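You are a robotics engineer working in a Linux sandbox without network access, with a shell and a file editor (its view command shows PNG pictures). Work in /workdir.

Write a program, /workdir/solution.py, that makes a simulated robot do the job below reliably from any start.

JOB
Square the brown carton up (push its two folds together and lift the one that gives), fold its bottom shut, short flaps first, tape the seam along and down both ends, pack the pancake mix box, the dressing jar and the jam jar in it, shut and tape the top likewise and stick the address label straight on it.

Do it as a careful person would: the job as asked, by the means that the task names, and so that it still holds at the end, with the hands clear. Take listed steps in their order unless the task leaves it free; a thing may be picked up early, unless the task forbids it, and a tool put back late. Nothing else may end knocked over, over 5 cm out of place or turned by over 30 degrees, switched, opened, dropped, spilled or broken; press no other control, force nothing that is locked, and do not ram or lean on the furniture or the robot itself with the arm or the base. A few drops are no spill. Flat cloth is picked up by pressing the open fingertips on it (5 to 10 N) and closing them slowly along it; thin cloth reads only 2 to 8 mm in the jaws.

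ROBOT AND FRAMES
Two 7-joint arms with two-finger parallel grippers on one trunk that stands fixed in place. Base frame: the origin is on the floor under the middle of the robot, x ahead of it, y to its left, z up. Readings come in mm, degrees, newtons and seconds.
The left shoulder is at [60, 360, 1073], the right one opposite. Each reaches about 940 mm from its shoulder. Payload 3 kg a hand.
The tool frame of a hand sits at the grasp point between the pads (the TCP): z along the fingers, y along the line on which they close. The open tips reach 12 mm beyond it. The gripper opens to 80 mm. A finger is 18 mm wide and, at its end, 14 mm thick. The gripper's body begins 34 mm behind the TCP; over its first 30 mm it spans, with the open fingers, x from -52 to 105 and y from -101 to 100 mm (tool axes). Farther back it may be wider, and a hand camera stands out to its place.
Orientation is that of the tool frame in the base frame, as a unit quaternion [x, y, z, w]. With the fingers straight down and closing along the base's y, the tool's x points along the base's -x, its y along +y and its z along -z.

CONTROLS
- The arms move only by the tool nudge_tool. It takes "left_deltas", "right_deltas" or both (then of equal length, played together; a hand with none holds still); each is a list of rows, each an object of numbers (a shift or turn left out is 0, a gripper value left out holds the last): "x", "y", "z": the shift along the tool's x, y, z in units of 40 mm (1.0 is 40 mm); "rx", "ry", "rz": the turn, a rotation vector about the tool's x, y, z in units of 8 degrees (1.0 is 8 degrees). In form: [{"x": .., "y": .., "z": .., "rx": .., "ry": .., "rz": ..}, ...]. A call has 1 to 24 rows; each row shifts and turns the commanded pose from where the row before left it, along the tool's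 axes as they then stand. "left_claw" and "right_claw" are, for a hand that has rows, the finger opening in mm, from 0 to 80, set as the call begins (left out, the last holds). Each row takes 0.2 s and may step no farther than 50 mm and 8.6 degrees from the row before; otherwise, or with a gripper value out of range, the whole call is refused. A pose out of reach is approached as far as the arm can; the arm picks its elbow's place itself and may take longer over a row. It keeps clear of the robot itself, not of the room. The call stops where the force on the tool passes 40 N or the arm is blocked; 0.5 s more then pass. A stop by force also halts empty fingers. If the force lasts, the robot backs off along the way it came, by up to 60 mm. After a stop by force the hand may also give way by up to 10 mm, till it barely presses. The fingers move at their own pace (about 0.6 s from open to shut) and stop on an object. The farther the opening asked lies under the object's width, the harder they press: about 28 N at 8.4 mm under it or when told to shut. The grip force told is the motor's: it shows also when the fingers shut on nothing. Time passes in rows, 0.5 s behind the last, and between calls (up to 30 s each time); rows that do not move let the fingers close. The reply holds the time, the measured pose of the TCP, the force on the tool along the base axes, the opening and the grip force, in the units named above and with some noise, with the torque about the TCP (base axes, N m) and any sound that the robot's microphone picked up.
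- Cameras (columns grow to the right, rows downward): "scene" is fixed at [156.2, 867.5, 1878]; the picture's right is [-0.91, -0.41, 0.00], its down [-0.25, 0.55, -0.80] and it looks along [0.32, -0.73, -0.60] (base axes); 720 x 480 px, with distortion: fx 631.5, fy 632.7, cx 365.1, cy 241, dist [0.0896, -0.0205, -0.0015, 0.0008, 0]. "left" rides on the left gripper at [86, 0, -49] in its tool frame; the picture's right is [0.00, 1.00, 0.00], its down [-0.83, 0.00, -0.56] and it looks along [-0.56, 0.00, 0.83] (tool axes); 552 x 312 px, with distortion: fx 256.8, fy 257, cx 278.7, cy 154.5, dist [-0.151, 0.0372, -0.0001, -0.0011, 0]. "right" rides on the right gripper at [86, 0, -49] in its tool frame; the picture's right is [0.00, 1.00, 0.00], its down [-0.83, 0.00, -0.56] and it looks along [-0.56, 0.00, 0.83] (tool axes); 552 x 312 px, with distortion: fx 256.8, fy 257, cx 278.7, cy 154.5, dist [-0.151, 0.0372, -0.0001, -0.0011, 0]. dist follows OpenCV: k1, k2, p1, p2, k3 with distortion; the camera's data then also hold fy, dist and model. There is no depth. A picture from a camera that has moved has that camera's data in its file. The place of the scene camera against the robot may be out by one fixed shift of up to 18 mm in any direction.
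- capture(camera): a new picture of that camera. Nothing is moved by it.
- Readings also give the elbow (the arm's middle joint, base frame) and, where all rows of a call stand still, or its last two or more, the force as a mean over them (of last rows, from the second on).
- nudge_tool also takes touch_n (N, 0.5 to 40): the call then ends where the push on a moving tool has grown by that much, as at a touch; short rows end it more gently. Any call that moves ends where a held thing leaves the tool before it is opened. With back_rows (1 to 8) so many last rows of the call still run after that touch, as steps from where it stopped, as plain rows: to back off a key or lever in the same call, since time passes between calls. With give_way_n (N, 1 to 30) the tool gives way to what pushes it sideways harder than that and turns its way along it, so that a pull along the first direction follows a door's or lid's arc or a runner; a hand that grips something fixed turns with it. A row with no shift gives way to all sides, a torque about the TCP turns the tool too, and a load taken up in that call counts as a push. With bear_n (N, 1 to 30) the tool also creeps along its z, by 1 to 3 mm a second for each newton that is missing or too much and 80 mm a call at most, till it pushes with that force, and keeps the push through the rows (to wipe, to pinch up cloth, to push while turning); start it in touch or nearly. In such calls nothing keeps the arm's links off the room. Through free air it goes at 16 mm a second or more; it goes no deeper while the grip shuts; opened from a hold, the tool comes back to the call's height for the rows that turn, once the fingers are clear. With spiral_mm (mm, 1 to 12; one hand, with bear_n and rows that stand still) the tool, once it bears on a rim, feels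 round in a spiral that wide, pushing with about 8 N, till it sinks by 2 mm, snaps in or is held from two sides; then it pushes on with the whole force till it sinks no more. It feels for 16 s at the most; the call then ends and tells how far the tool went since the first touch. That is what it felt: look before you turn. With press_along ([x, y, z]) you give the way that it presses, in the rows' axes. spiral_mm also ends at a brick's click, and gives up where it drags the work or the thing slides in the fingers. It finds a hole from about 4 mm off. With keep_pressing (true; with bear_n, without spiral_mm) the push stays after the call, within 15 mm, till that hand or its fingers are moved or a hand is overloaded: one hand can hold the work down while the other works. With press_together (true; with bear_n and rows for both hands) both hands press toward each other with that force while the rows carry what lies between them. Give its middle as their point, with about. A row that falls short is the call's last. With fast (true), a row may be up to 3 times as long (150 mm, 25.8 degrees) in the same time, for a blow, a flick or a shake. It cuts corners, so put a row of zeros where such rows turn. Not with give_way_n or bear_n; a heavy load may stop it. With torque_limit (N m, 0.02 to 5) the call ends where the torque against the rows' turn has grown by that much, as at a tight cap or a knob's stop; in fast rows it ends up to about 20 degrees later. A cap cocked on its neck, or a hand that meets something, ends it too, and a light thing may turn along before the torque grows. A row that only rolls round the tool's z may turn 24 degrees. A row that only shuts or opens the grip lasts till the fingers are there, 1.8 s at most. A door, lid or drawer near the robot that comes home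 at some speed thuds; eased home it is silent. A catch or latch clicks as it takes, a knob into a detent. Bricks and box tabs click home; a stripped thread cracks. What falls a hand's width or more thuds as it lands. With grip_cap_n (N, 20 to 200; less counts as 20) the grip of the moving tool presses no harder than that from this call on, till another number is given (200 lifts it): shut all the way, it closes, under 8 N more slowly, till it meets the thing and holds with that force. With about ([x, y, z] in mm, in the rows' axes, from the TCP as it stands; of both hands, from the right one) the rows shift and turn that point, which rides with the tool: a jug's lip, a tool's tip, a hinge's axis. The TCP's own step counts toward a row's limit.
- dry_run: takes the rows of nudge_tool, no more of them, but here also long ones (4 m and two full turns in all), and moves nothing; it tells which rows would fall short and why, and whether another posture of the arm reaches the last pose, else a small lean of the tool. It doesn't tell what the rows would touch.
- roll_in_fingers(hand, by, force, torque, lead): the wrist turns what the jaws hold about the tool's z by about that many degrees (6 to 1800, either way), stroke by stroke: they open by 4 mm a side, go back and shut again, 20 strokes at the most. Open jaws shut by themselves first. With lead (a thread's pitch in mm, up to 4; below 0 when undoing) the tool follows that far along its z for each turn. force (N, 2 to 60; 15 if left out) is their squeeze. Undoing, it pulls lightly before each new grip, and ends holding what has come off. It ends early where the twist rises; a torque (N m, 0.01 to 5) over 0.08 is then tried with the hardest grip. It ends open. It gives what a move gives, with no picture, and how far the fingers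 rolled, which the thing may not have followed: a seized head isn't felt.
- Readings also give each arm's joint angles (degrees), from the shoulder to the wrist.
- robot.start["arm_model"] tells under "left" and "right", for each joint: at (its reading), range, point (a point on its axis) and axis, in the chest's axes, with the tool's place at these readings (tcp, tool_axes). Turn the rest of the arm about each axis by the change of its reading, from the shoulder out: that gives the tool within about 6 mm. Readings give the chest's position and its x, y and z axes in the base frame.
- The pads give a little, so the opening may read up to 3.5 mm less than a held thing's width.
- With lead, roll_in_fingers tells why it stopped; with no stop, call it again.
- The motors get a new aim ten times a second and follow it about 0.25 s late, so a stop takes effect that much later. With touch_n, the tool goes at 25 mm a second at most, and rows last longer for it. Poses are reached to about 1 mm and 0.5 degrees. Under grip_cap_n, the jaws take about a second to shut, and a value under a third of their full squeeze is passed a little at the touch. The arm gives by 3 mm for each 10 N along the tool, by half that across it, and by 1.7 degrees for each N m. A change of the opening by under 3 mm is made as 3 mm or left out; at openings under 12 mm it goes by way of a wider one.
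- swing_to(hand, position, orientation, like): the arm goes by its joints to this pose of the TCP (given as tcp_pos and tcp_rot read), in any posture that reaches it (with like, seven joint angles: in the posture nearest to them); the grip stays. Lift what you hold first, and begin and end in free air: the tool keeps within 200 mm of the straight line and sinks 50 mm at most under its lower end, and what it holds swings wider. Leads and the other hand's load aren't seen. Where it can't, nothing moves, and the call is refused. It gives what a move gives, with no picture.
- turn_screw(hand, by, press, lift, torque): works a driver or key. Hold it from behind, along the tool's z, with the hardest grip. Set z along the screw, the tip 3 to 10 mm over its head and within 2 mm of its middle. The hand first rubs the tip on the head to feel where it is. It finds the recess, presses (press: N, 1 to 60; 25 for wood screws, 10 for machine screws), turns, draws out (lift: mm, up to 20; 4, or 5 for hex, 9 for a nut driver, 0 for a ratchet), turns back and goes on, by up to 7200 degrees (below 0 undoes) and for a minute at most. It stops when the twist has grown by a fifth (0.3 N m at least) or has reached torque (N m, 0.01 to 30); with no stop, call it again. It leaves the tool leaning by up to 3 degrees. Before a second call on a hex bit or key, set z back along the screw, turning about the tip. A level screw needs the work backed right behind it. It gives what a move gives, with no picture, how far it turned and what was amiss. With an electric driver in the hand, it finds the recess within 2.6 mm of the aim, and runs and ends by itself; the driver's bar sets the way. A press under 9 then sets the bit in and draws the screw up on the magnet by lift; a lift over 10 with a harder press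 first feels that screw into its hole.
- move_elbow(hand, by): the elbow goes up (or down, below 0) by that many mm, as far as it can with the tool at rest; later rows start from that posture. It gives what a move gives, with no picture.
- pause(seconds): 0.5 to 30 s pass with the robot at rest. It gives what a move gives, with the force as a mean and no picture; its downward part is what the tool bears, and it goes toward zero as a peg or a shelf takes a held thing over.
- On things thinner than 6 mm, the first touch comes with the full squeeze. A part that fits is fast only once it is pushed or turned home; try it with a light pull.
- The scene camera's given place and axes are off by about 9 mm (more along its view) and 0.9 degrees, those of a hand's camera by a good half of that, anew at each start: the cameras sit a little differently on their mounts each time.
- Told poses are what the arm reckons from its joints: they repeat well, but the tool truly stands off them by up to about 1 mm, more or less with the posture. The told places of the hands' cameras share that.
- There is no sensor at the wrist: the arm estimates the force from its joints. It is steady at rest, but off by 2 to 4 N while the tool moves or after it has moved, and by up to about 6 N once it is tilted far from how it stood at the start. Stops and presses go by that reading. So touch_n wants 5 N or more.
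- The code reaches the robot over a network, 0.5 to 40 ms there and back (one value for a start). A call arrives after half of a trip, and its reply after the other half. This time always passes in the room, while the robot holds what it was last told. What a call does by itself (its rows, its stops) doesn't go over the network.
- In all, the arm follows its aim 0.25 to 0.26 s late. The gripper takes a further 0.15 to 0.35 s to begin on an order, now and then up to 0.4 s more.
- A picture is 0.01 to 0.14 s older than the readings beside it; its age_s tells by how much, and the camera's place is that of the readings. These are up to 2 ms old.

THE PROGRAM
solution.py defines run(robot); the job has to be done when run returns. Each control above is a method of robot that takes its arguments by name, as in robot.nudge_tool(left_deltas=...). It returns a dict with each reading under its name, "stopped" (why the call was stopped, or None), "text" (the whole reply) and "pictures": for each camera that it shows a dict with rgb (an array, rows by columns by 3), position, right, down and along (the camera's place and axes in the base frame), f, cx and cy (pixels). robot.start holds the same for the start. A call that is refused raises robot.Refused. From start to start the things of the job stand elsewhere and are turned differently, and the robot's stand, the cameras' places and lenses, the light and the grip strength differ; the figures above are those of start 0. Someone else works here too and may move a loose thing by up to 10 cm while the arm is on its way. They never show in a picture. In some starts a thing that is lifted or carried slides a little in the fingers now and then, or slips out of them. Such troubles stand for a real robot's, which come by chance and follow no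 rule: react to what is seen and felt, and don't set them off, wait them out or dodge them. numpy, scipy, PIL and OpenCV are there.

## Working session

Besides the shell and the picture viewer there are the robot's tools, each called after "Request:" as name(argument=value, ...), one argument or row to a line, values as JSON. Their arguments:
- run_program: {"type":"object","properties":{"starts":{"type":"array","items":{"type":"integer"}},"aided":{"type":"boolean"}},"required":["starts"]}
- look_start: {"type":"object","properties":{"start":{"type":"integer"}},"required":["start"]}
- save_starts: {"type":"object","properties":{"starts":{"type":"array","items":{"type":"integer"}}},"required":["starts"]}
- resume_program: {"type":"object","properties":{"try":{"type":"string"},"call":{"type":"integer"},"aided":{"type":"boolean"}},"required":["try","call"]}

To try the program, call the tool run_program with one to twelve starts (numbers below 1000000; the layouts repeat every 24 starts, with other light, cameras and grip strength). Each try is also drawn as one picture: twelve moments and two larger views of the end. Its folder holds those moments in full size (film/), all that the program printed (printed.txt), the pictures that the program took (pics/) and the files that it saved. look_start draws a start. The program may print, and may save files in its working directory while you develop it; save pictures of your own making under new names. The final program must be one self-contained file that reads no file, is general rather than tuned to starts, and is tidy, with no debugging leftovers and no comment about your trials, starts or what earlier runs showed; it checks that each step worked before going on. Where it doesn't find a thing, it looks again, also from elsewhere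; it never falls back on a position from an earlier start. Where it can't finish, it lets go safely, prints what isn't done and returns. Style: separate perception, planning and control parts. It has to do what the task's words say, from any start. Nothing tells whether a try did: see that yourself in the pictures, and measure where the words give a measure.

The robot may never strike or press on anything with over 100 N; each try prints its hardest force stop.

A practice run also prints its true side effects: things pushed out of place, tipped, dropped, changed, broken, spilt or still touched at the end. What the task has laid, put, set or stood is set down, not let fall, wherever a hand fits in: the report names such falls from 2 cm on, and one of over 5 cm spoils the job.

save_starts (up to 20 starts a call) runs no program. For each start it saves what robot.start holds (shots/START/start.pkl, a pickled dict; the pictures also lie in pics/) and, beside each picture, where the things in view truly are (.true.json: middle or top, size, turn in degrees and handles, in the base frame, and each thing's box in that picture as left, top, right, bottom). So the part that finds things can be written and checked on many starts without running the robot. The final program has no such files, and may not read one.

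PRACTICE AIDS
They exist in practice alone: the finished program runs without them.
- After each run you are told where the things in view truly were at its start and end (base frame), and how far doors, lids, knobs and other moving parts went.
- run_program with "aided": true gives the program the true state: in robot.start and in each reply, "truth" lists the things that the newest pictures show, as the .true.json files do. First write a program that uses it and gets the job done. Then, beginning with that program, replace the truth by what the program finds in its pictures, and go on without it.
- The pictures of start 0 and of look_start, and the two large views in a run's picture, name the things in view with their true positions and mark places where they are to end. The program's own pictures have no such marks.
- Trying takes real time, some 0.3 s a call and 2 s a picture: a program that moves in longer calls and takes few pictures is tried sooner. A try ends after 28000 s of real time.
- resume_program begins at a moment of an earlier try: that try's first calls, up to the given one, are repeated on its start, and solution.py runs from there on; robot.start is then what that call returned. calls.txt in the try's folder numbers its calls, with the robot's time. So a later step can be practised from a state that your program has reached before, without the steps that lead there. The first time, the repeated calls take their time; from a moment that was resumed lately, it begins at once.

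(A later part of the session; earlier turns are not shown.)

```bash
cd /workdir; cat src/45_choices.py src/50_body.py
```

```text
# =============================================================================================
# Planning: where to work and how to take things
# =============================================================================================

BEST_SITE = vec(648, -215, 0)          # where both hands reach all of the carton best
FOLD_OFFSET = (-20, -110, 0)           # where the carton is squared up, from there
PARKS = {'left': Pose((400, 230, 1100), DOWN), 'right': Pose((430, -520, 1100), DOWN)}
UPRIGHT_REACH = 790                    # from the shoulder, with the fingers straight down
OUTLINES = {name: np.vstack([solid.surface(30) for solid in SHAPES[name]]) for name in (*GOODS, GUN)}
PACKING_LEANS = {PANCAKE: 15, DRESSING: -14, JAM: -14}
SHIFTING_LEANS = (0, -14, 14, -28, 28)
CARRYING_HEIGHTS = (16, JAR_HEIGHT + 14, 2 * ON_BOTTOM + FLAP + 14)
SLOTS = {PANCAKE: 0, DRESSING: 60, JAM: -60}      # along the carton


def between(first, last, count=8):
    return [first.toward(last, share) for share in np.linspace(0, 1, count + 1)]


def hand_balls(poses, opening=0):
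    balls = np.vstack([HAND_BALLS, finger_balls(opening)])
    return np.vstack([np.column_stack([pose.outer(balls[:, :3]), balls[:, 3]]) for pose in poses])


def ball_room(balls, solids):
    return float(clearance(balls[:, :3], solids, balls[:, 3]))


def hand_room(poses, solids, opening=0):
    return ball_room(hand_balls(poses, opening), solids)


def gap(name, place, solids):
    return float(clearance(place.outer(OUTLINES[name]), solids))


class Planner:
    """Chooses places and grasps that suit the room and the arms."""

    def __init__(self, arms, room):
        self.arms, self.room = arms, room

    def on_table(self, points):
        """How far inside the table's edges the outermost of these points is."""
        inside = vec(TABLE_DEPTH, TABLE_WIDTH) / 2 - np.abs(self.room.places[TABLE].inner(points)[..., :2])
        return float(inside.min())

    def out_from(self, hand, point):
        return level(point - self.arms[hand].shoulder)

    def best(self, paths, *handled, hand='right', opening=0):
        """The path that the arm can follow best."""
        solids, best = self.room.solids(*handled), (0, None)
        for path in paths:
            rating = self.arms[hand].best_rating(path, solids, finger_balls(opening))
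            if rating > best[0]:
                best = rating, path
            if rating >= Routes.GOOD + 4:
                break
        if best[1] is None:
            raise Trouble('the %s hand cannot reach there' % hand)
        return best[1]

    @staticmethod
    def slide(name, start, goal, solids):
        """The places through which a thing slides to a goal without meeting these solids, or None."""
        least = min(10, *(gap(name, place, solids) - 2 for place in (start, goal)))
        middle, across = start.toward(goal, 0.5), np.cross(Z, unit(goal.p - start.p + 1e-6 * X))
        for bend in (0, -20, 20, -40, 40, -70, 70):
            way = between(start, middle.moved(across * bend), 4)[:-1] + between(middle.moved(across * bend), goal, 4)
            if clearance(np.vstack([place.outer(OUTLINES[name]) for place in way]), solids) >= least:
                return way
        return None

    # ---- the places of the carton

    def site(self):
        """Where the carton is to stand: as near the best place as the table allows."""
        table = self.room.places[TABLE]
        corners = block((-LENGTH / 2, LENGTH / 2), (-WIDTH / 2, WIDTH / 2), (0, 0)).corners()
        site = Pose(BEST_SITE).at_height(table.p[2])
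        return site.moved(table.x * max(0, -TABLE_DEPTH / 2 - table.inner(site.outer(corners))[:, 0].min()))

    def fold_goal(self):
        site = self.site()
        goal = site @ Pose(FOLD_OFFSET)
        return goal.moved(self.room.places[TABLE].x * max(0, 10 - self.on_table(goal.outer([(-40, -105, 0), (-40, 105, 0)]))))

    def fold_room(self, floor):
        """How much room the hands have at the folds of the flat carton; below 0 it cannot be squared there."""
        poses = fold_grip(floor, 2, -7, -7)
        fixed = self.obstacles(CARTON, *GOODS)
        return min(hand_room(poses.values(), fixed, 30) - 5,
                   830 - np.linalg.norm(self.out_from('left', poses['left'].p)),
                   self.on_table(floor.outer([(0, -LENGTH / 2, 0), (0, LENGTH / 2, 0)])) - 25,
                   25 - abs(floor.yaw))

    def fold_start(self):
        """Where to slide the flat carton so that both hands get at its folds."""
        now, goal = self.room.carton.floor(), self.fold_goal()
        fixed = self.room.solids(CARTON, TABLE, *GOODS)
        outline = now.inner(np.vstack([solid.surface(60) for solid in self.room.carton.solids()]))
        places = [Pose.upright(goal.at(ahead, aside, 0), yaw) for ahead in range(-30, 91, 15) for aside in range(50, 231, 15)
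                  for yaw in np.clip(now.yaw + vec(0, -10, 10, -20), -15, 15)]
        places.sort(key=lambda place: 2 * (place.p - goal.p) @ goal.y + place.distance_to(now) + 3 * place.angle_to(now))
        least = min(5, clearance(now.outer(outline), fixed) - 1)
        for place in places:
            if self.fold_room(place) >= 12 and all(clearance(pose.outer(outline), fixed) >= least for pose in between(now, place)):
                return place
        raise Trouble('there is no room to square the carton up')

    def working_space(self, flat=None):
        """Balls that fill what the carton and the hands sweep low over the table; flat is where the flat carton is slid."""
        site, now = self.site(), self.room.carton
        standing, upright = Carton(site.raised(ON_FLAPS)), Carton(site.raised(ON_BOTTOM))
        cartons, poses = [now] + [upright.changed(upper=(angle, 0, angle, 0)) for angle in (-100, -135)], []
        if flat is not None:
            goal = self.fold_goal()
            cartons += [Carton.lying(pose, 2) for pose in between(now.floor(), flat, 4)]
            cartons += [Carton.lying(pose, skew) for pose, skew in zip(between(flat, goal, 3), (20, 40, 65, 90))]
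            cartons += [Carton(pose) for pose in standing_up(cartons[-1], site)[::2]]
            poses += fold_approach(flat)['left'] + fold_lift(flat, goal)['left'][::2] + fold_release(goal)
        if flat is not None or now.pose.p[2] > upright.pose.p[2] + 20:
            cartons += [Carton(site.moved(site.x * ahead).raised(ON_BOTTOM), lower=SHUT) for ahead in (-30, 30)]
            for first, last, paths in turning_over(standing if flat is not None else now, site):
                poses += paths['left'][::2] + [squeeze(first, 0, -25)['left'], squeeze(last, 90, -20)['left']]
        poses += [long_spread(upright, angle)['left'] for angle in (-100, -135)]
        poses += [gun_pose(standing.lid(), *stop) @ GUN_HOLD for stop in tape_track()[0][:2]]
        points = np.vstack([solid.surface(40) for carton in cartons for solid in carton.solids()])
        balls = np.vstack([hand_balls(poses, 30), np.column_stack([points, np.full(len(points), 6.0)])])
        return balls[balls[:, 2] - balls[:, 3] < site.p[2] + JAR_HEIGHT + 25]

    # ---- the goods

    def reaches(self, hand, pose, spare=0):
        """Whether a grasp is within the arm's reach, which grows as the hand leans toward its shoulder."""
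        outward = self.out_from(hand, pose.p)
        return np.linalg.norm(outward) + spare < UPRIGHT_REACH + 165 * (pose.z @ unit(outward))

    def grasps(self, hand, name, place, leans, solids, spare=0):
        """The grasps of a good at a place that are within reach and clear of these solids, with so much to spare."""
        inward = bearing(-self.out_from(hand, place.p))
        sides = [place.yaw, place.yaw + 180] if name == PANCAKE else [inward + by for by in range(-180, 180, 30)]
        sides.sort(key=lambda side: abs(wrap(side - inward)))
        for lean, side in itertools.product(leans, sides):
            grasp = good_grasp(name, place, heading(side), lean)
            if self.reaches(hand, grasp, spare) and hand_room([grasp, grasp.raised(40), grasp.raised(90)], solids, 76) > 2 + spare / 2:
                yield grasp

    def obstacles(self, *but):
        return [solid for solid in self.room.solids(*but) if not solid.support]

    def in_way(self, name, place, space, margin=6):
        return ball_room(space, [solid.placed(place) for solid in SHAPES[name]]) < margin

    def at_its_turn(self, name):
        """What will stand round a good when it is to be packed."""
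        carton = self.room.carton if self.room.carton.lower == SHUT else Carton(self.site().raised(ON_BOTTOM), lower=SHUT)
        if carton.upper[LEFT] > -30:
            carton = carton.changed(upper=(-68, 0, -68, 0))
        return self.obstacles(CARTON, *GOODS[:GOODS.index(name) + 1]) + carton.solids()

    def packable(self, name, place, spare=0):
        """Whether the right hand will be able to take a good at this place as it has to for packing."""
        return any(self.grasps('right', name, place, [PACKING_LEANS[name]], self.at_its_turn(name), spare))

    def takeable(self, name, place, spare=0):
        """Whether a hand will be able to take a good at this place in some way."""
        solids = self.at_its_turn(name)
        return any(any(self.grasps(hand, name, place, SHIFTING_LEANS, solids, spare)) for hand in HANDS)

    def spare_places(self, name):
        """Free places on the table for a good, the nearest first.  The right side is needed till the carton is upright."""
        table, now = self.room.places[TABLE], self.room.places[name]
        others = self.obstacles(name)
        spots = np.array([table.at(x, y, 0) for x in np.arange(-TABLE_DEPTH / 2, TABLE_DEPTH / 2, 15)
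                          for y in np.arange(-TABLE_WIDTH / 4, TABLE_WIDTH / 2, 15)])
        spots = spots[(clearance(spots[:, None] + 8 * Z, others) > 45) & ((spots[:, 1] > BEST_SITE[1]) | (self.room.carton.lower == SHUT))]
        places = [Pose.upright(spot, now.yaw + by) for spot in spots for by in ((0, -30, 30, -60, 60, 90) if name == PANCAKE else (0,))]
        places.sort(key=lambda place: place.distance_to(now) + abs(wrap(place.yaw - now.yaw)))
        return (place for place in places if self.on_table(place.outer(OUTLINES[name])) > 10 and gap(name, place, others) > 24)

    def shifting(self, name, *wishes):
        """The hand and path that take a good to the nearest place that meets the first wish that can be met.

        The path begins above the good, goes down to it and ends with the good set down."""
        now, solids = self.room.places[name], self.obstacles(name)
        grasps = [(hand, grasp) for lean in SHIFTING_LEANS for hand in ('right', 'left')
                  for grasp in self.grasps(hand, name, now, [lean], solids)]
        for wish in wishes if grasps else ():
            tried = []
            for place in self.spare_places(name):
                if len(tried) > 30 or any(place.distance_to(old) + place.angle_to(old) < 25 for old in tried) or not wish(place):
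                    continue
                tried.append(place)
                ways = (self.slide(name, now.raised(height), place.raised(height), solids) for height in CARRYING_HEIGHTS)
                way = next(filter(None, ways), None)
                for hand, grasp in grasps if way else ():
                    path = [grasp.raised(90)] + riding(grasp, [now] + way + [place])
                    if (self.reaches(hand, path[-1]) and hand_room(path[1:] + [path[-1].raised(45)], solids, 66) > 2
                            and self.arms[hand].best_rating(path, self.room.solids(name), finger_balls(70)) > 4):
                        return hand, path
        raise Trouble('the %s cannot be set aside' % name)

    def clearing(self, name, space):
        """The shift that takes a good out of the working space, if possible to where it can be packed from."""
        def aside(place):
            return not self.in_way(name, place, space, 16)

        return self.shifting(name, lambda place: aside(place) and self.packable(name, place, 8),
                             lambda place: aside(place) and self.takeable(name, place, 8), aside)

    def fetching(self, name, space):
        """The shift that takes a good to where it can be packed from."""
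        now = self.room.places[name]
        return self.shifting(name, lambda place: place.distance_to(now) > 20 and not self.in_way(name, place, space)
                             and self.packable(name, place, 14))

    def freeing(self, name, blocked, space):
        """The shift that takes a good away from another one, which the hands do not get at."""
        near = [solid.placed(self.room.places[blocked]) for solid in SHAPES[blocked]]
        least = gap(name, self.room.places[name], near) + 45
        return self.shifting(name, lambda place: gap(name, place, near) > least and not self.in_way(name, place, space))

    def packing(self, name):
        """The path that puts a good in the open carton.

        The pancake box goes in the middle, where the hand's body just fits lengthwise; it passes the flaps askew."""
        box = self.room.carton.pose
        slot = box @ Pose((SLOTS[name], 0, 2 * CARD - ON_BOTTOM))
        sides = [box.y, -box.y] if name == PANCAKE else [-box.x * np.sign(SLOTS[name])]
        rim = box.at(0, 0, LONG_HINGE)[2]
        clear = rim + FLAP + 12 + (PANCAKE_SIZE[2] if name == PANCAKE else JAR_HEIGHT)

        def paths():
            lean, others = PACKING_LEANS[name], self.obstacles(name)
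            for grasp in self.grasps('right', name, self.room.places[name], [lean], others):
                for side, askew in itertools.product(sides, (35, -35) if name == PANCAKE else (0,)):
                    put, entry = (good_grasp(name, slot, turn(Z, by) @ side, lean) for by in (0, askew))
                    lowering = [entry.at_height(rim + 25), put.at_height(rim + 5), put]
                    for crossing in crossings(grasp.at_height(clear), entry.at_height(clear)):
                        yield [grasp.raised(90), grasp] + crossing + lowering
        return 'right', self.best(paths(), name, CARTON, opening=70)

    # ---- the tape gun

    def grip_room(self, gun):
        """How much room the hand has at the gun's handle; below 0 it cannot take the gun there."""
        grip = gun @ GUN_HOLD
        fixed = self.obstacles(GUN)
        return min(hand_room([grip, grip.raised(60)], fixed, 50) - 2, UPRIGHT_REACH + 15 - np.linalg.norm(self.out_from('right', grip.p)))

    def gun_slide(self, goal):
        return self.slide(GUN, self.room.places[GUN], goal, self.room.solids(GUN, TABLE))

    def gun_fetching(self):
        """The gun's slide to the nearest place where its handle can be taken."""
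        now, others = self.room.places[GUN], self.room.solids(GUN, TABLE)
        hub = Pose(GUN_HUB * (1, 1, 0))
        places = [(now @ hub).moved(vec(ahead, aside, 0)) @ Pose.upright((0, 0, 0), yaw) @ hub.inverse()
                  for ahead in range(-220, 1, 12) for aside in range(-36, 220, 12) for yaw in (0, -10, 10, -20, 20, 30)]
        places.sort(key=lambda place: place.distance_to(now) + 3 * place.angle_to(now))
        for room in (14, 8, 3):
            for place in places:
                if (np.linalg.norm(self.out_from('right', place.outer(GUN_GRIP))) < UPRIGHT_REACH + 15 - room
                        and self.grip_room(place) >= room and gap(GUN, place, others) >= room):
                    way = self.gun_slide(place)
                    if way and any(self.gun_presses(way)):
                        return way
        raise Trouble('there is no room to take the tape gun')

    def gun_presses(self, way):
        """The hand's paths for a slide of the gun that leave it room: above it, touching it, then pressed on it all the way."""
        far = max((way[0], way[-1]), key=lambda place: np.linalg.norm(self.out_from('right', place.outer(GUN_HUB))))
        fixed = self.obstacles(GUN)
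        for aside, camera in itertools.product((0, -20, 20, -40, 40), (-1, 1)):
            path = riding(hub_press(far, self.arms['right'].shoulder, camera, aside, 7), [far] + way)[1:]
            if hand_room(path, fixed, 44) > 2:
                yield [path[0].raised(70), path[0].raised(11)] + path + [path[-1].raised(50)]

    def gun_dragging(self, way):
        return 'right', self.best(self.gun_presses(way), GUN, opening=44)

# =============================================================================================
# Control: moving the arms
# =============================================================================================

class Body:
    """The robot's readings and its plain moves."""

    def __init__(self, robot):
        self.robot = robot
        self.reading = dict(robot.start)
        self.aim = {hand: self.pose(hand) for hand in HANDS}
        self.sounds = []

    def ask(self, control, **arguments):
        try:
            reply = getattr(self.robot, control)(**arguments)
        except self.robot.Refused as refusal:
            raise Trouble('the robot refused: %s' % refusal) from refusal
        self.reading.update(reply)
        self.sounds += [word for word in ('rip', 'snap', 'thud') for line in reply['text'].split('\n')
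                        if line.startswith('heard') for _ in range(line.count(word))]
        return reply

    def pose(self, hand):
        *axis, w = self.reading[hand + '_tcp_rot']
        size = np.linalg.norm(axis) + 1e-12
        return Pose(self.reading[hand + '_tcp_pos'], from_rotvec(np.array(axis) / size * 2 * math.atan2(size, w)))

    def force(self, hand):
        return np.array(self.reading[hand + '_contact_force'], float)

    def joints(self, hand):
        return np.array([self.reading[hand + '_joint angles']], float)

    def opening(self, hand):
        return self.reading[hand + '_width']

    @staticmethod
    def rows(start, path):
        rows = []
        for before, after in zip([start] + path, path):
            change = before.inverse() @ after
            values = np.concatenate([change.p / 40, np.degrees(to_rotvec(change.R)) / 8])
            rows.append(dict(zip(('x', 'y', 'z', 'rx', 'ry', 'rz'), values.tolist())))
        return rows

    def move(self, paths, step=45, swivel=8, claws=None, slack=15, **options):
        """Takes the hands through equally long lists of poses.  Returns whether a touch ended the move."""
        hands = list(paths)
        filled = dict(zip(hands, subdivide([[self.aim[hand]] + list(paths[hand]) for hand in hands], step, swivel)))
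        openings = {hand + '_claw': float(width) for hand, width in (claws or {}).items()}
        for first in range(0, len(filled[hands[0]]), 24):
            parts = {hand: filled[hand][first:first + 24] for hand in hands}
            deltas = {hand + '_deltas': self.rows(self.aim[hand], parts[hand]) for hand in hands}
            reply = self.ask('nudge_tool', **deltas, **openings, **options)
            short = [hand for hand in hands if self.pose(hand).distance_to(parts[hand][-1]) > slack
                     or self.pose(hand).angle_to(parts[hand][-1]) > 8]
            for hand in hands:
                self.aim[hand] = self.pose(hand) if reply['stopped'] or hand in short else parts[hand][-1]
            if reply['stopped'] and 'touch_n' in options:
                return True
            if reply['stopped'] or short:
                raise Trouble(reply['stopped'] or 'the %s hand fell short' % short[0])
        return False

    def go(self, hand, *path, claw=None, **options):
        return self.move({hand: path}, claws=None if claw is None else {hand: claw}, **options)

    def grip(self, hand, width):
        self.ask('nudge_tool', **{hand + '_deltas': [{}], hand + '_claw': float(width)})
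        return self.opening(hand)

    def picture(self, hand):
        return self.ask('capture', camera=hand)['pictures'][hand]

    def rest(self, seconds=0.5):
        self.ask('pause', seconds=seconds)

    def swing(self, hand, pose, posture):
        """Takes an arm to a posture.  Returns whether the robot would."""
        spin = to_rotvec(pose.R)
        angle = np.linalg.norm(spin) + 1e-12
        quaternion = (spin / angle * math.sin(angle / 2)).tolist() + [math.cos(angle / 2)]
        try:
            reply = self.ask('swing_to', hand=hand, position=pose.p.tolist(), orientation=quaternion, like=posture.tolist())
        except Trouble:
            return False
        self.aim[hand] = self.pose(hand)
        if reply['stopped']:
            raise Trouble(reply['stopped'])
        return True

    def falls_short(self, hand, path):
        """Whether the robot itself expects this hand to fall short somewhere on a path."""
        rows = self.rows(self.aim[hand], list(path)[:24])
        try:
            return 'fall short' in self.robot.dry_run(**{hand + '_deltas': rows})['text']
        except self.robot.Refused:
            return False


class Mover:
    """Brings a hand through free air to where a path begins, in a posture that can follow the path."""

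    def __init__(self, body, room):
        self.body, self.room = body, room
        chest = Pose(body.reading['chest position'], np.array(body.reading['chest axes'], float).T)
        self.arms = {hand: Arm(body.reading['arm_model'][hand], chest) for hand in HANDS}
        self.loads = {hand: NO_LOAD for hand in HANDS}

    def other_arm(self, hand, spare=0):
        """The other arm's balls; the robot keeps a little farther off the thick links."""
        middles, radii = self.arms[OTHER[hand]].balls(self.body.joints(OTHER[hand]), self.carried(OTHER[hand]))
        return middles, radii + spare + 6 * (radii > 45)

    def reach(self, hand, path, handled=(), claw=None, step=45, beside=None, later=()):
        """Goes to path[0], if need be by way of the parking place.

        The rest of the path may touch the things in handled.  It has to pass the other arm, or the balls beside.
        The poses in later come after it, once the other arm has moved."""
        if claw is not None and abs(claw - self.body.opening(hand)) > 3:
            self.body.grip(hand, claw)
        solids, beside = self.room.solids(*handled), beside or self.other_arm(hand, 0 if len(path) > 1 else 20)

        def rate(q):
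            rating = self.arms[hand].rate(q, path, solids, self.carried(hand), beside)
            return np.minimum(rating, self.arms[hand].rate(q, [*path, *later], solids, self.carried(hand))) if later else rating
        if not self.travel(hand, path[0], rate, step):
            possible = rate(self.arms[hand].postures(path[0])).max(initial=0) > 0
            if not (possible and self.park(hand, step) and self.travel(hand, path[0], rate, step)):
                raise Trouble('the %s hand finds no way there' % hand)

    def park(self, hand, step=45):
        """Takes a hand out of the way, with its arm in a plain posture."""
        def rate(q):
            return 40 - np.abs(q[:, [2, 4]]).max(axis=1) / 2
        return self.travel(hand, PARKS[hand], lambda q: np.maximum(rate(q), 1), step)

    def carried(self, hand):
        return np.vstack([self.loads[hand], finger_balls(self.body.opening(hand))])

    def travel(self, hand, goal, rate, step):
        """Takes the best route to a pose.  Returns whether there was one."""
        body = self.body
        routes = Routes(self.arms[hand], body.joints(hand), body.aim[hand], self.room.solids(), self.carried(hand), self.other_arm(hand))
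        for before, posture, after in routes.toward(goal, rate):
            if posture is None and body.falls_short(hand, after):
                continue
            if posture is not None:
                body.go(hand, *before, step=step)
                if not body.swing(hand, after[0], posture):
                    continue
            body.go(hand, *after, step=step)
            return True
        return False

    def reach_both(self, paths, handled, claws):
        """Brings both hands to where their paths begin, in postures that leave room for each other."""
        paths = {hand: paths[hand][:1] + filled for hand, filled in zip(paths, subdivide(list(paths.values()), *STRIDE))}
        left, right = self.arms['left'], self.arms['right']
        postures = left.postures(paths['left'][0])
        ratings = left.rate(postures, paths['left'], self.room.solids(*handled))
        if ratings.max(initial=0) <= 0:
            raise Trouble('the left hand cannot reach there')
        likely = postures[[np.argmax(ratings - np.abs(postures - self.body.joints('left')).max(axis=1) / 20)]]
        self.reach('right', paths['right'], handled, claws['right'], beside=left.sweep(likely, paths['left']))
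        self.reach('left', paths['left'], handled, claws['left'], beside=right.sweep(self.body.joints('right'), paths['right']))
```

```bash
cd /workdir; cat src/25_eyes.py dev/harness.py
```

```text
# =============================================================================================
# Perception: the things
# =============================================================================================

def jar_look(colour):
    return Outline.circle(62.8 * Z, 24.2, colour), JAR_HEIGHT * Z, colour, 0


def gun_outline():
    """The ring of the roll, the top of the handle and the end of the roller."""
    hub = vec(36.6, 10.7, 54.1)
    core = Outline.circle(hub, 38.1, ORANGE)
    handle = Outline.lines([(-34, -7.5, 43.5), (-151.4, -7.5, 43.5), (-151.4, -26.8, 43.5), (-34, -26.8, 43.5)], RED, 7)
    return Outline.join([Outline(core.points, core.along, -core.inward, core.colours), Outline.circle(hub, 53.6, ORANGE), handle,
                         Outline.circle(vec(141.6, -50.9, 54.2), 12, DARK, 10)])


LABEL_OUTLINE = Outline.rectangle((-58, 58), (-38.2, 38.2), 0.8, WHITE)
LABEL_MIDDLE = LABEL_END + X * LABEL_LENGTH / 2
LOOKS = {               # each thing's outline, a point on it with its colour, and how far it may be turned on the table
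    PANCAKE: (Outline.rectangle((-52.8, 52.8), (-27, 27), 40.7, YELLOW), PANCAKE_SIZE[2] * Z, YELLOW, 90),
    DRESSING: jar_look(GREEN),
    JAM: jar_look(RED),
    GUN: (gun_outline(), GUN_HUB, RED, 180),
    FEEDER: (LABEL_OUTLINE.placed(Pose(LABEL_MIDDLE)), LABEL_MIDDLE, WHITE, 75),
    LABEL: (LABEL_OUTLINE, 0 * Z, WHITE, 90),
    LEAFLET: (Outline.lines([(-5, 210, 190), (-69.6, 210, 5), (-69.6, -210, 5), (-5, -210, 190)], CREAM, 20, vec(-0.94, 0, 0.33)),
              vec(-30, 0, 90), ANY, 20),
    TABLE: (Outline.rectangle((-TABLE_DEPTH / 2, TABLE_DEPTH / 2), (-TABLE_WIDTH / 2, TABLE_WIDTH / 2), 0, GREY, 45), 0 * Z, ANY, 0),
}


FLAP_FACE = np.array([(x, face * CARD / 2, z) for x in range(-60, 61, 20) for z in (12, 29, 46, 63) for face in (-1, 1)])


@functools.lru_cache()
def plate_outline(wall, flap):
    """Both faces of a wall, or of a flap without its hinge."""
    half, height = (WIDTH / 2, SHORT_HINGE) if wall % 2 else (LENGTH / 2, LONG_HINGE)
    corners = ([(2 - half, 0), (2 - half, FLAP), (half - 2, FLAP), (half - 2, 0)] if flap
               else [(-half, -height), (-half, height), (half, height), (half, -height), (-half, -height)])
    return Outline.join([Outline.lines([(x, face * CARD / 2, z) for x, z in corners], BROWN, 12, Y) for face in (-1, 1)])


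def carton_outline(carton):
    """The walls and the upper flaps, and the lower ones too while it lies."""
    ends = (1,) if carton.stands() else (1, -1)
    return Outline.join([plate_outline(k, False).placed(carton.wall(k)) for k in range(4)]
                        + [plate_outline(k, True).placed(carton.flap(k, end=end)) for k in range(4) for end in ends])


def grid(reach_x, reach_y, step):
    return np.array([(x, y, 0) for x in np.arange(-(reach_x // step), reach_x // step + 1) * step
                     for y in np.arange(-(reach_y // step), reach_y // step + 1) * step], float)


class Eyes:
    """Keeps the room up to date from the pictures of the hands' cameras."""

    def __init__(self, room):
        self.room = room
        self.mounts = dict.fromkeys(HANDS, Pose((0, 0, 0)))

    def view(self, picture):
        table = self.room.places.get(TABLE, BEFORE_ROBOT)
        return View(picture, self.mounts[picture['hand']], table.outer(grid(TABLE_DEPTH / 2 - 10, TABLE_WIDTH / 2 - 10, 12)))

    def outline(self, name, thing):
        return carton_outline(thing) if name == CARTON else LOOKS[name][0].placed(thing)

    def shown(self, name, thing, view):
        """Which points of a thing's outline a view should show.  The red and green edges are round and show only as contours."""
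        outline = self.outline(name, thing)
        solids = self.room.solids(name, TABLE) + (thing.solids() if name == CARTON else [])
        contour = (outline.inward * (outline.points - view.camera.p)).sum(axis=1) < 15
        return view.shows(outline.points, solids) & (contour | ~np.isin(outline.colours, (RED, GREEN)))

    def spots(self, name, views, colour, height, step):
        """The points over the table, and not on other things, at which some view shows a thing's colour."""
        points = self.room.places[TABLE].outer(grid(TABLE_DEPTH / 2, TABLE_WIDTH / 2, step)) * (1, 1, 0) + height * Z
        points = points[np.max([view.share(colour, view.project(points)) for view in views], axis=0) > 0.5]
        return points[clearance(points[:, None] - 20 * Z, self.room.solids(name, TABLE, CARTON)) > 0]

    def seek(self, name, views, guess, reach=2000, step=8):
        """Looks for a thing within reach of a guessed place.  Returns its place, or None."""
        outline, anchor, colour, freedom = LOOKS[name]
        about = guess.outer(anchor)
        shifts = grid(reach, reach, step) if colour == ANY else self.spots(name, views, colour, about[2], step) - about
        shifts = shifts[np.linalg.norm(shifts, axis=1) <= reach]
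        if not len(shifts):
            return None
        turns = span(-freedom, freedom, math.degrees(1.4 * step / np.linalg.norm(outline.points - anchor, axis=1).max())) if freedom else [0]
        place = shifted(guess, search([(view, outline.placed(guess), 1) for view in views], about, shifts, turns, step), about)
        shown, cameras = [self.shown(name, place, view) for view in views], [view.camera for view in views]
        change, agreeing = adjust(lambda change: (outline.placed(shifted(place, change)), cameras), (9, 9, 5 if freedom else 0.01), views, shown)
        self.report(name, shifted(place, change), views, shown, agreeing)
        return shifted(place, change) if agreeing.sum() >= max(9, (0.25 if len(views) > 1 else 0.45) * np.sum(shown)) else None

    def report(self, *_):
        pass

    @staticmethod
    def seek_table(views, step=12):
        """The place at which the table would cover most of the grey that the views show, and least else; or None."""
        choices, points = [], grid(600, 816, step).reshape(1 + 1200 // step, -1, 3)
        for yaw in span(-60, 60, 3):
            frame = Pose.upright(BEFORE_ROBOT.p, yaw)
            pixels = [view.project(frame.outer(points)) for view in views]
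            grey, seen = (sum(view.share(colour, uv) for view, uv in zip(views, pixels)) for colour in (GREY, ANY))
            covered = cv2.blur((grey - 0.3 * seen) / np.maximum(seen, 1), (TABLE_WIDTH // step, TABLE_DEPTH // step))
            choices.append((covered.max(), frame @ Pose(points.reshape(-1, 3)[covered.argmax()])))
        share, place = max(choices, key=lambda choice: choice[0])
        return place if share > 0.05 else None

    def survey(self, pictures):
        """Finds what it can of the table and the things on it.  Returns whether that is all of them."""
        room, table = self.room, self.seek_table([self.view(picture) for picture in pictures])
        if table is None:
            return False
        room.places.clear()
        room.places[TABLE] = table
        views = [self.view(picture) for picture in pictures]
        for name in (LEAFLET, FEEDER, GUN, *GOODS):
            place = (self.seek(name, views, table @ Pose((TABLE_DEPTH / 2 - 70, TABLE_WIDTH / 4, 0)), 130, 16) if name == LEAFLET
                     else self.seek(name, views, table))
            if place:
                room.places[name] = place
        room.carton, share = self.seek_flat(views, Carton.lying(table, 2), 60)
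        return len(room.places) == len(SHAPES) and share > 0.25

    def seek_flat(self, views, guess, freedom):
        """Looks for the flat carton all over the table."""
        about = guess.floor().at(0, -WIDTH / 2, 2 * CARD)
        shifts = self.spots(CARTON, views, BROWN, about[2], 20) - about
        if not len(shifts):
            return guess, 0
        rim = Outline.rectangle((-ON_FLAPS, ON_FLAPS), (-LENGTH / 2 - WIDTH, LENGTH / 2), 2 * CARD, BROWN, 25).placed(guess.floor())
        change = search([(view, rim, 1) for view in views], about, shifts, span(-freedom, freedom, 6), 20)
        return self.fit_carton(guess.changed(pose=shifted(guess.pose, change, about)), views)

    def calibrate(self, pictures):
        """Finds how the right camera truly sits on its mount, so that all things agree in all pictures."""
        views, room = [self.view(picture) for picture in pictures], self.room
        things, mount = {**room.places, CARTON: room.carton}, self.mounts['right']

        def changed(changes):
            moved = {name: thing.changed(pose=shifted(thing.pose, change)) if name == CARTON else shifted(thing, change)
                     for (name, thing), change in zip(things.items(), changes[6:].reshape(-1, 3))}
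            return moved, mount @ Pose(changes[:3], from_rotvec(np.radians(changes[3:6])))

        def model(changes):
            moved, mount = changed(changes)
            return Outline.join([self.outline(*item) for item in moved.items()]), [view.told @ mount for view in views]
        shown = [np.concatenate([self.shown(name, thing, view) for name, thing in things.items()]) for view in views]
        spreads = [5] * 3 + [0.6] * 3 + [value for name in things for value in (9, 9, 0.01 if name in (DRESSING, JAM) else 3)]
        changes, agreeing = adjust(model, spreads, views, shown, (12, 10, 8, 6, 4, 3, 2, 2))
        moved, self.mounts['right'] = changed(changes)
        self.report('all', model(changes)[0], views, shown, agreeing)
        room.carton = moved.pop(CARTON)
        room.places.update(moved)

    def locate(self, name, picture, reach=170):
        place = self.seek(name, [self.view(picture)], self.room.places[name], reach, 6)
        if place:
            self.room.places[name] = place
        return place is not None

    def glance(self, view):
        """Notes where things have gone that a view should show and does not."""
        for name, place in self.room.places.items():
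            shown = self.shown(name, place, view)
            if name != TABLE and shown.mean() > 0.4 and not self.room.carton.holds(place):
                outline = self.outline(name, place).part(shown)
                if view.evidence(*vars(outline).values(), 6).mean() < 0.35:
                    found = self.seek(name, [view], place, 130)
                    if found and found.distance_to(place) > 12:
                        self.room.places[name] = found

    def fit_carton(self, carton, views):
        """The carton near a guess that suits the views best, and the share of its edges that they bear out."""
        flaps, skew = carton.stands() and carton.upper != SHUT, carton.skew > 10 and SHUT not in (carton.upper, carton.lower)
        cameras = [view.camera for view in views]

        def changed(changes):
            moved = carton.changed(pose=shifted(carton.pose, changes), upper=carton.upper + changes[3:7] * flaps)
            return moved.sheared(carton.skew + changes[7] * skew)
        shown = [self.shown(CARTON, carton, view) for view in views]
        changes, agreeing = adjust(lambda changes: (carton_outline(changed(changes)), cameras), (9, 9, 4, 6, 6, 6, 6, 5), views, shown)
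        self.report(CARTON, changed(changes), views, shown, agreeing)
        return changed(changes), agreeing.sum() / max(40, np.sum(shown))

    def suits(self, carton, views):
        """How well the views bear out those edges of a carton that they should show."""
        outlines = [carton_outline(carton).part(self.shown(CARTON, carton, view)) for view in views]
        return sum((view.evidence(*vars(outline).values(), 2) - 0.25) @ view.weights(outline.points) for view, outline in zip(views, outlines))

    def seek_carton(self, carton, views, reach, step):
        outlines = [carton_outline(carton).part(self.shown(CARTON, carton, view)) for view in views]
        sights = [(view, outline, view.weights(outline.points)) for view, outline in zip(views, outlines)]
        change = search(sights, carton.pose.p, grid(reach, reach, step), span(-reach / 5, reach / 5, step / 2.5), step)
        return carton.changed(pose=shifted(carton.pose, change))

    def seek_flaps(self, carton, views):
        """The carton with the angles of the flaps that suit the views best."""
        walls, angles = ((LEFT, RIGHT), range(0, 61, 4)) if carton.upper == SHUT else ((LEFT, RIGHT, FAR, NEAR), range(-81, 91, 3))
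        for wall in walls if carton.stands() else ():
            def score(guess):
                face = guess.flap(wall).outer(FLAP_FACE)
                return (self.suits(guess, views) - sum(view.unevenness(face[view.shows(face, guess.solids())]) for view in views) / 2
                        - abs(guess.upper[wall] - self.room.carton.upper[wall]) / 15)
            carton = max((carton.with_flap(wall, angle) for angle in (carton.upper[wall], *angles)), key=score)
        return carton

    def inspect(self, pictures):
        """Finds the carton near where, and about as, it is expected.  One picture is enough only if it shows it so."""
        carton, views = self.room.carton, [self.view(picture) for picture in pictures]
        if carton.skew < 10:
            found, share = self.seek_flat(views, carton, 30)
        else:
            skews = [carton.skew] if carton.stands() or len(views) == 1 else range(2, 135, 11)
            guesses = [self.seek_carton(carton.sheared(skew), views, 110, 10) for skew in skews]
            guess = max(guesses, key=lambda guess: self.suits(guess, views) - abs(guess.skew - carton.skew) / 10)
            found, share = self.fit_carton(self.seek_carton(self.seek_flaps(guess, views), views, 10, 5), views)
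        plain = found.pose.distance_to(carton.pose) < 15 and np.abs(np.subtract(found.upper, carton.upper)).max() < 15
        if share < (0.4 if len(views) > 1 else 0.62) or not plain and len(views) == 1:
            return False
        self.room.carton = found
        self.glance(views[-1])
        return True

import time, json, pickle, traceback
np.set_printoptions(precision=1, suppress=True, linewidth=200)
_print = print
def print(*a):
    with open('log.txt', 'a') as f: _print(*a, file=f)
    if a and str(a[0]) in ('FAIL', 'DONE'): _print(*a)
TRUE_NAMES = {GUN: 'red tape gun', LABEL: 'address label'}
pk = lambda P: P and (P.p, P.R)
def packed_room(room):
    c = room.carton
    return dict(places={k: pk(v) for k, v in room.places.items()}, centred=1, carton=c and dict(pose=pk(c.pose), upper=c.upper, lower=c.lower, skew=c.skew))
class Logger(Eyes):
    def attach(s, job):
        s.job, s.T, s.n, s.tally, s.calls = job, {}, 0, '', 0; b = job.body; ask = b.ask
        def asked(control, **k):
            rep = ask(control, **k); s.calls += 1
            if rep.get('pictures'): s.T = {t['name']: t for t in rep.get('truth', [])}
            if rep['stopped'] and 'touch_n' not in k: print('    stopped', str(rep['stopped'])[:90])
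            if 'thud' in rep['text']: print('    THUD t%.0f' % rep['clock'])
            return rep
        b.ask = asked
    def report(s, name, thing, views, shown, agreeing): s.tally += ' %s %d/%d' % (name[:4], agreeing.sum(), np.sum(shown))
    def keep(s, kind, name, views, prior):
        s.n += 1; j = s.job
        vs = [{**{k: v for k, v in view.items() if k != 'rgb'}, 'png': cv2.imencode('.png', view['rgb'])[1]} for view in views]
        pickle.dump(dict(kind=kind, name=name, views=vs, prior=prior, after=packed_room(s.room), truth=s.T, mount=pk(s.mounts['right']), home=pk(j.gun_home), holding=j.holding,
                         tool=pk(j.body.pose('right')), opening=j.body.opening('right'), clock=j.body.reading['clock']), open('look%03d.pkl' % s.n, 'wb'))
        out = '  %3d t%.0f' % (s.n, j.body.reading['clock']); return out
    def off(s, name):
        t, P = s.T.get(TRUE_NAMES.get(name, name)), s.room.places.get(name)
        if not t or not P: return ''
        return 'err(%.1f %.1f %.1f)%s' % (*(P.p[:2] - t['centre'][:2]), 0 if 'jar' in name else wrap(P.yaw - t['yaw'], 90), ' TILT %s' % t['tilt'] if t['tilt'] else '')
    def carton_off(s):
        c = s.room.carton; F = [t for n, t in s.T.items() if n.endswith('flap') and 'pivot' in t]; W = [t for n, t in s.T.items() if n.endswith('wall')]
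        if not F: return ''
        keys = [(k, e) for k in range(4) for e in (1, -1)]; H = np.array([c.flap(k, end=e).p for k, e in keys]); idx = [np.linalg.norm(H - t['pivot'], axis=1).argmin() for t in F]
        d = np.mean([H[i] - t['pivot'] for t, i in zip(F, idx)], axis=0); up = {keys[i][0]: t['now'] for t, i in zip(F, idx) if keys[i][1] > 0}
        return 'err%s true %s%s' % (d, ' '.join('%.0f' % up[k] if k in up else '-' for k in range(4)) if c.stands() else '', ' skew %.1f' % (180 - W[0]['now'] if 'back' in W[0]['name'] else W[0]['now']) if W else '')
    def survey(s, views):
        s.tally = ''; prior = packed_room(s.room); ok = Eyes.survey(s, views)
        print(s.keep('survey', None, views, prior) if not ok else ' ', 'survey', len(views), ok, s.tally); return ok
    def calibrate(s, views):
        s.tally = ''; prior = packed_room(s.room); Eyes.calibrate(s, views); m = s.mounts['right']
        print(s.keep('calibrate', None, views, prior), len(views), s.tally, 'mount', m.p, np.degrees(to_rotvec(m.R)), *['%s %s %.0f' % (n[:4], P.p[:2], P.yaw) for n, P in s.room.places.items()])
    def moved(s, prior, but):
        return ' '.join('GLANCE %s %s' % (n, P.p[:2] - prior['places'][n][0][:2]) for n, P in s.room.places.items() if n != but and np.abs(P.p - prior['places'][n][0]).max() > 1)
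    def locate(s, name, view, *a):
        s.tally = ''; prior = packed_room(s.room); ok = Eyes.locate(s, name, view, *a); P = s.room.places[name]; by = np.linalg.norm(P.p - prior['places'][name][0])
        print(s.keep('locate', name, [view], prior), view['hand'][0], '' if ok else 'MISS', s.tally, P.p[:2], round(P.yaw), s.off(name), 'BY %.0f' % by if by > 8 else '', s.moved(prior, name)); return ok
    def inspect(s, views):
        s.tally = ''; prior = packed_room(s.room); ok = Eyes.inspect(s, views); c = s.room.carton; P = c.pose if c.stands() else c.floor(); by = np.linalg.norm(c.pose.p - prior['carton']['pose'][0])
        print(s.keep('inspect', None, views, prior), '' if ok else 'MISS', s.tally, P.p[:2], '%.1f' % P.yaw, np.round(c.upper).astype(int) if c.stands() else '', '%.1f' % c.skew, s.carton_off(), 'BY %.0f' % by if by > 8 else '', s.moved(prior, None)); return ok
def dev_job(robot, resume=None):
    job = Job(robot); job.eyes = Logger(job.room); job.eyes.attach(job); b = job.body
    if resume:
        b.rest(); b.aim = {h: b.pose(h) for h in HANDS}; d = resume['after']; c = d['carton']
        job.room.places.update({n: Pose(*P) for n, P in d['places'].items()}); job.room.carton = Carton(Pose(*c['pose']), c['upper'], c['lower'], c['skew'])
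        job.eyes.mounts['right'] = Pose(*resume['mount']); job.gun_home = resume['home'] and Pose(*resume['home']); job.holding = resume['holding']
    return job
def st(job, tag=''):
    b = job.body; print(tag, 't%.0f' % b.reading['clock'], *[f"{h[0].upper()} {b.pose(h).p} F{b.force(h)} w{b.opening(h)}" for h in HANDS])
def chk(job, tag=''):
    b = job.body; F = [b.force(h) for h in HANDS]; b.picture('scene'); print('   ', tag, job.eyes.carton_off(), *F)
def snap(job, tag):
    b = job.body; F = [b.force(h) for h in HANDS]; view = job.picture(); e = job.eyes; t = e.T.get('red tape gun' if 'right' in job.taken else 'address label')
    print(e.keep('snap', tag, [view], None), tag, *F, b.opening('right'), 'rips %d snaps %d' % (b.sounds.count('rip'), b.sounds.count('snap')), t and (b.pose('right').inner(t['centre']), t['tilt']))
def note(_, e):
    print('  TROUBLE', e, [(f.name, f.lineno) for f in traceback.extract_tb(e.__traceback__)[1:] if f.name not in ('go', 'move', 'expect')])
def steps(job, first=0, last=99):
    for k, (task, step) in list(enumerate(job.steps()))[first:last + 1]:
        print('==', k, step.__name__, round(job.body.reading['clock']), 'call', job.eyes.calls)
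        try: complaint = job.attempt(step)
        except Exception as e: complaint = traceback.format_exc()
        if complaint: print('FAIL', complaint); st(job); job.body.picture('scene'); return
    if last > 90: job.let_go(); print('DONE', round(job.body.reading['clock']))
```

```bash
cd /workdir; cut -c1-230 runs/074_start15/log.txt | sed -n 1,60p; ls runs/074_start15 | head -80 | tr '\n' ' '
```

```text
== 0 survey 0 call 0
  survey 3 True  leaf 66/97 labe 75/84 tape 135/172 panc 56/72 dres 23/30 jam  21/30 cart 582/783
    1 t37 6  all 2179/2592 mount [-3.2 -1.2  4.4] [ 0.4  0.1 -0.6] tabl [ 793.3 -334. ] -0 leaf [ 933.1 -159.4] -4 labe [ 718.9 -651.2] -16 tape [ 913.9 -558.1] 75 panc [665.7  41. ] -93 dres [763.2  33.1] 0 jam  [788.4 -52.1] 0
== 1 square_up 37 call 14
    2 t43 r   panc 34/36 [665.5  41.4] -93 err(0.5 -1.6 -0.2)  
    3 t49 r   panc 36/36 [665.2  42.8] -93 err(0.2 -0.2 -0.3)  
    4 t77   cart 239/300 [ 675.1 -231.6] 9.6  2.0 err[ 0.6 -3.  -0.3] true  skew 2.0  
    5 t79   cart 238/300 [ 675.  -231.8] 9.6  2.0 err[ 0.5 -3.2 -0.3] true  skew 2.0  
    6 t149   cart 314/363 [ 628.4 -331. ] -0.3  91.8 err[-0.6 -2.4 -0.3] true  skew 91.2  
== 2 stand_up 149 call 64
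    7 t185   cart 232/310 [ 644.3 -215.3] -0.2 [-1 -1  1  0] 87.9 err[ 3.1 -0.7 -0.4] true 0 -0 -0 0 skew 86.4  
== 3 close 185 call 78
    8 t195 r   tape 86/86 [ 914.1 -557.8] 75 err(1.1 -2.8 -0.2)  
    9 t203 r   tape 86/86 [ 914.1 -558. ] 75 err(1.1 -3.0 -0.2)  
   10 t227 r   tape 55/103 [ 915. -558.] 75 err(2.0 -3.0 -0.3)  
   11 t256 r   tape 56/86 [ 779.6 -473.7] 96 err(0.6 -1.7 -0.2) BY 9 
   12 t260 r   tape 54/86 [ 779.6 -473.6] 96 err(0.6 -1.6 -0.1)  
   13 t266 r   tape 83/86 [ 780.1 -472.8] 96 err(1.1 -0.8 -0.2)  
   14 t279 r   tape 52/86 [ 779.6 -473.6] 98 err(0.6 -1.6 0.2)  
   15 t285   cart 322/419 [ 642.9 -215.9] -0.1 [ 0 -2  0  1] 86.5 err[ 1.6 -1.3 -0.4] true 0 -0 -0 0 skew 86.4  
   16 t321   cart 240/316 [ 641.3 -214.9] -0.3 [ 0 56 -1  1] 86.9 err[ 0.8 -1.7 -0.4] true 0 55 -2 0 skew 87.6  
   17 t354   cart 239/291 [ 640.4 -215.5] -0.3 [ 0 56 -1 55] 87.5 err[ 1.4 -0.9 -0.4] true 1 55 -1 54 skew 87.5  
    stopped stopped in row 14 (right hand): the force on the tool passed its limit at 41 N (the readin
  TROUBLE stopped in row 14 (right hand): the force on the tool passed its limit at 41 N (the readings are from after the stop); the commanded pose is now the measured one [('close', 2100), ('fold_long_flaps', 2087), ('ride_flap',
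   18 t431 r   tape 53/86 [ 780.  -473.9] 98 err(1.0 -1.9 0.2)  
   19 t438 MISS  cart 119/235 [ 640.4 -215.5] -0.3 [ 0 90 90 90] 87.5 err[ 10.7 -17.2  -0.4] true 36 89 53 88 skew 87.8  
   20 t446   cart 204/450 [ 634.2 -155.6] -2.1 [-5 90 90 88] 88.2 err[ 4.5 43.1 -0.4] true 36 89 53 88 skew 87.8 BY 60 
  TROUBLE the flap is not in the fingers [('close', 2097), ('centre', 2053)]
   21 t473 r   tape 54/86 [ 779.3 -473.7] 98 err(0.3 -1.7 0.1)  
   22 t480   cart 158/241 [ 633.2 -165.7] -2.8 [-6 90 86 87] 89.1 err[ 3.3 19.9 -0.4] true 27 88 51 86 skew 88.7 BY 10 
  TROUBLE the flap is not in the fingers [('close', 2097), ('centre', 2053)]
FAIL the flap is not in the fingers
 t499 L [ 399.6  229.2 1106. ] F[ 1.2 -1.1 -0.3] w30.0 R [ 429.9 -519.4 1095. ] F[-2.2  0.9  0.3] w30.0
calls.txt film film.png log.txt look001.pkl look002.pkl look003.pkl look004.pkl look005.pkl look006.pkl look007.pkl look008.pkl look009.pkl look010.pkl look011.pkl look012.pkl look013.pkl look014.pkl look015.pkl look016.pkl look017.pkl look018.pkl look019.pkl look020.pkl look021.pkl look022.pkl pics printed.txt solution.py 
```

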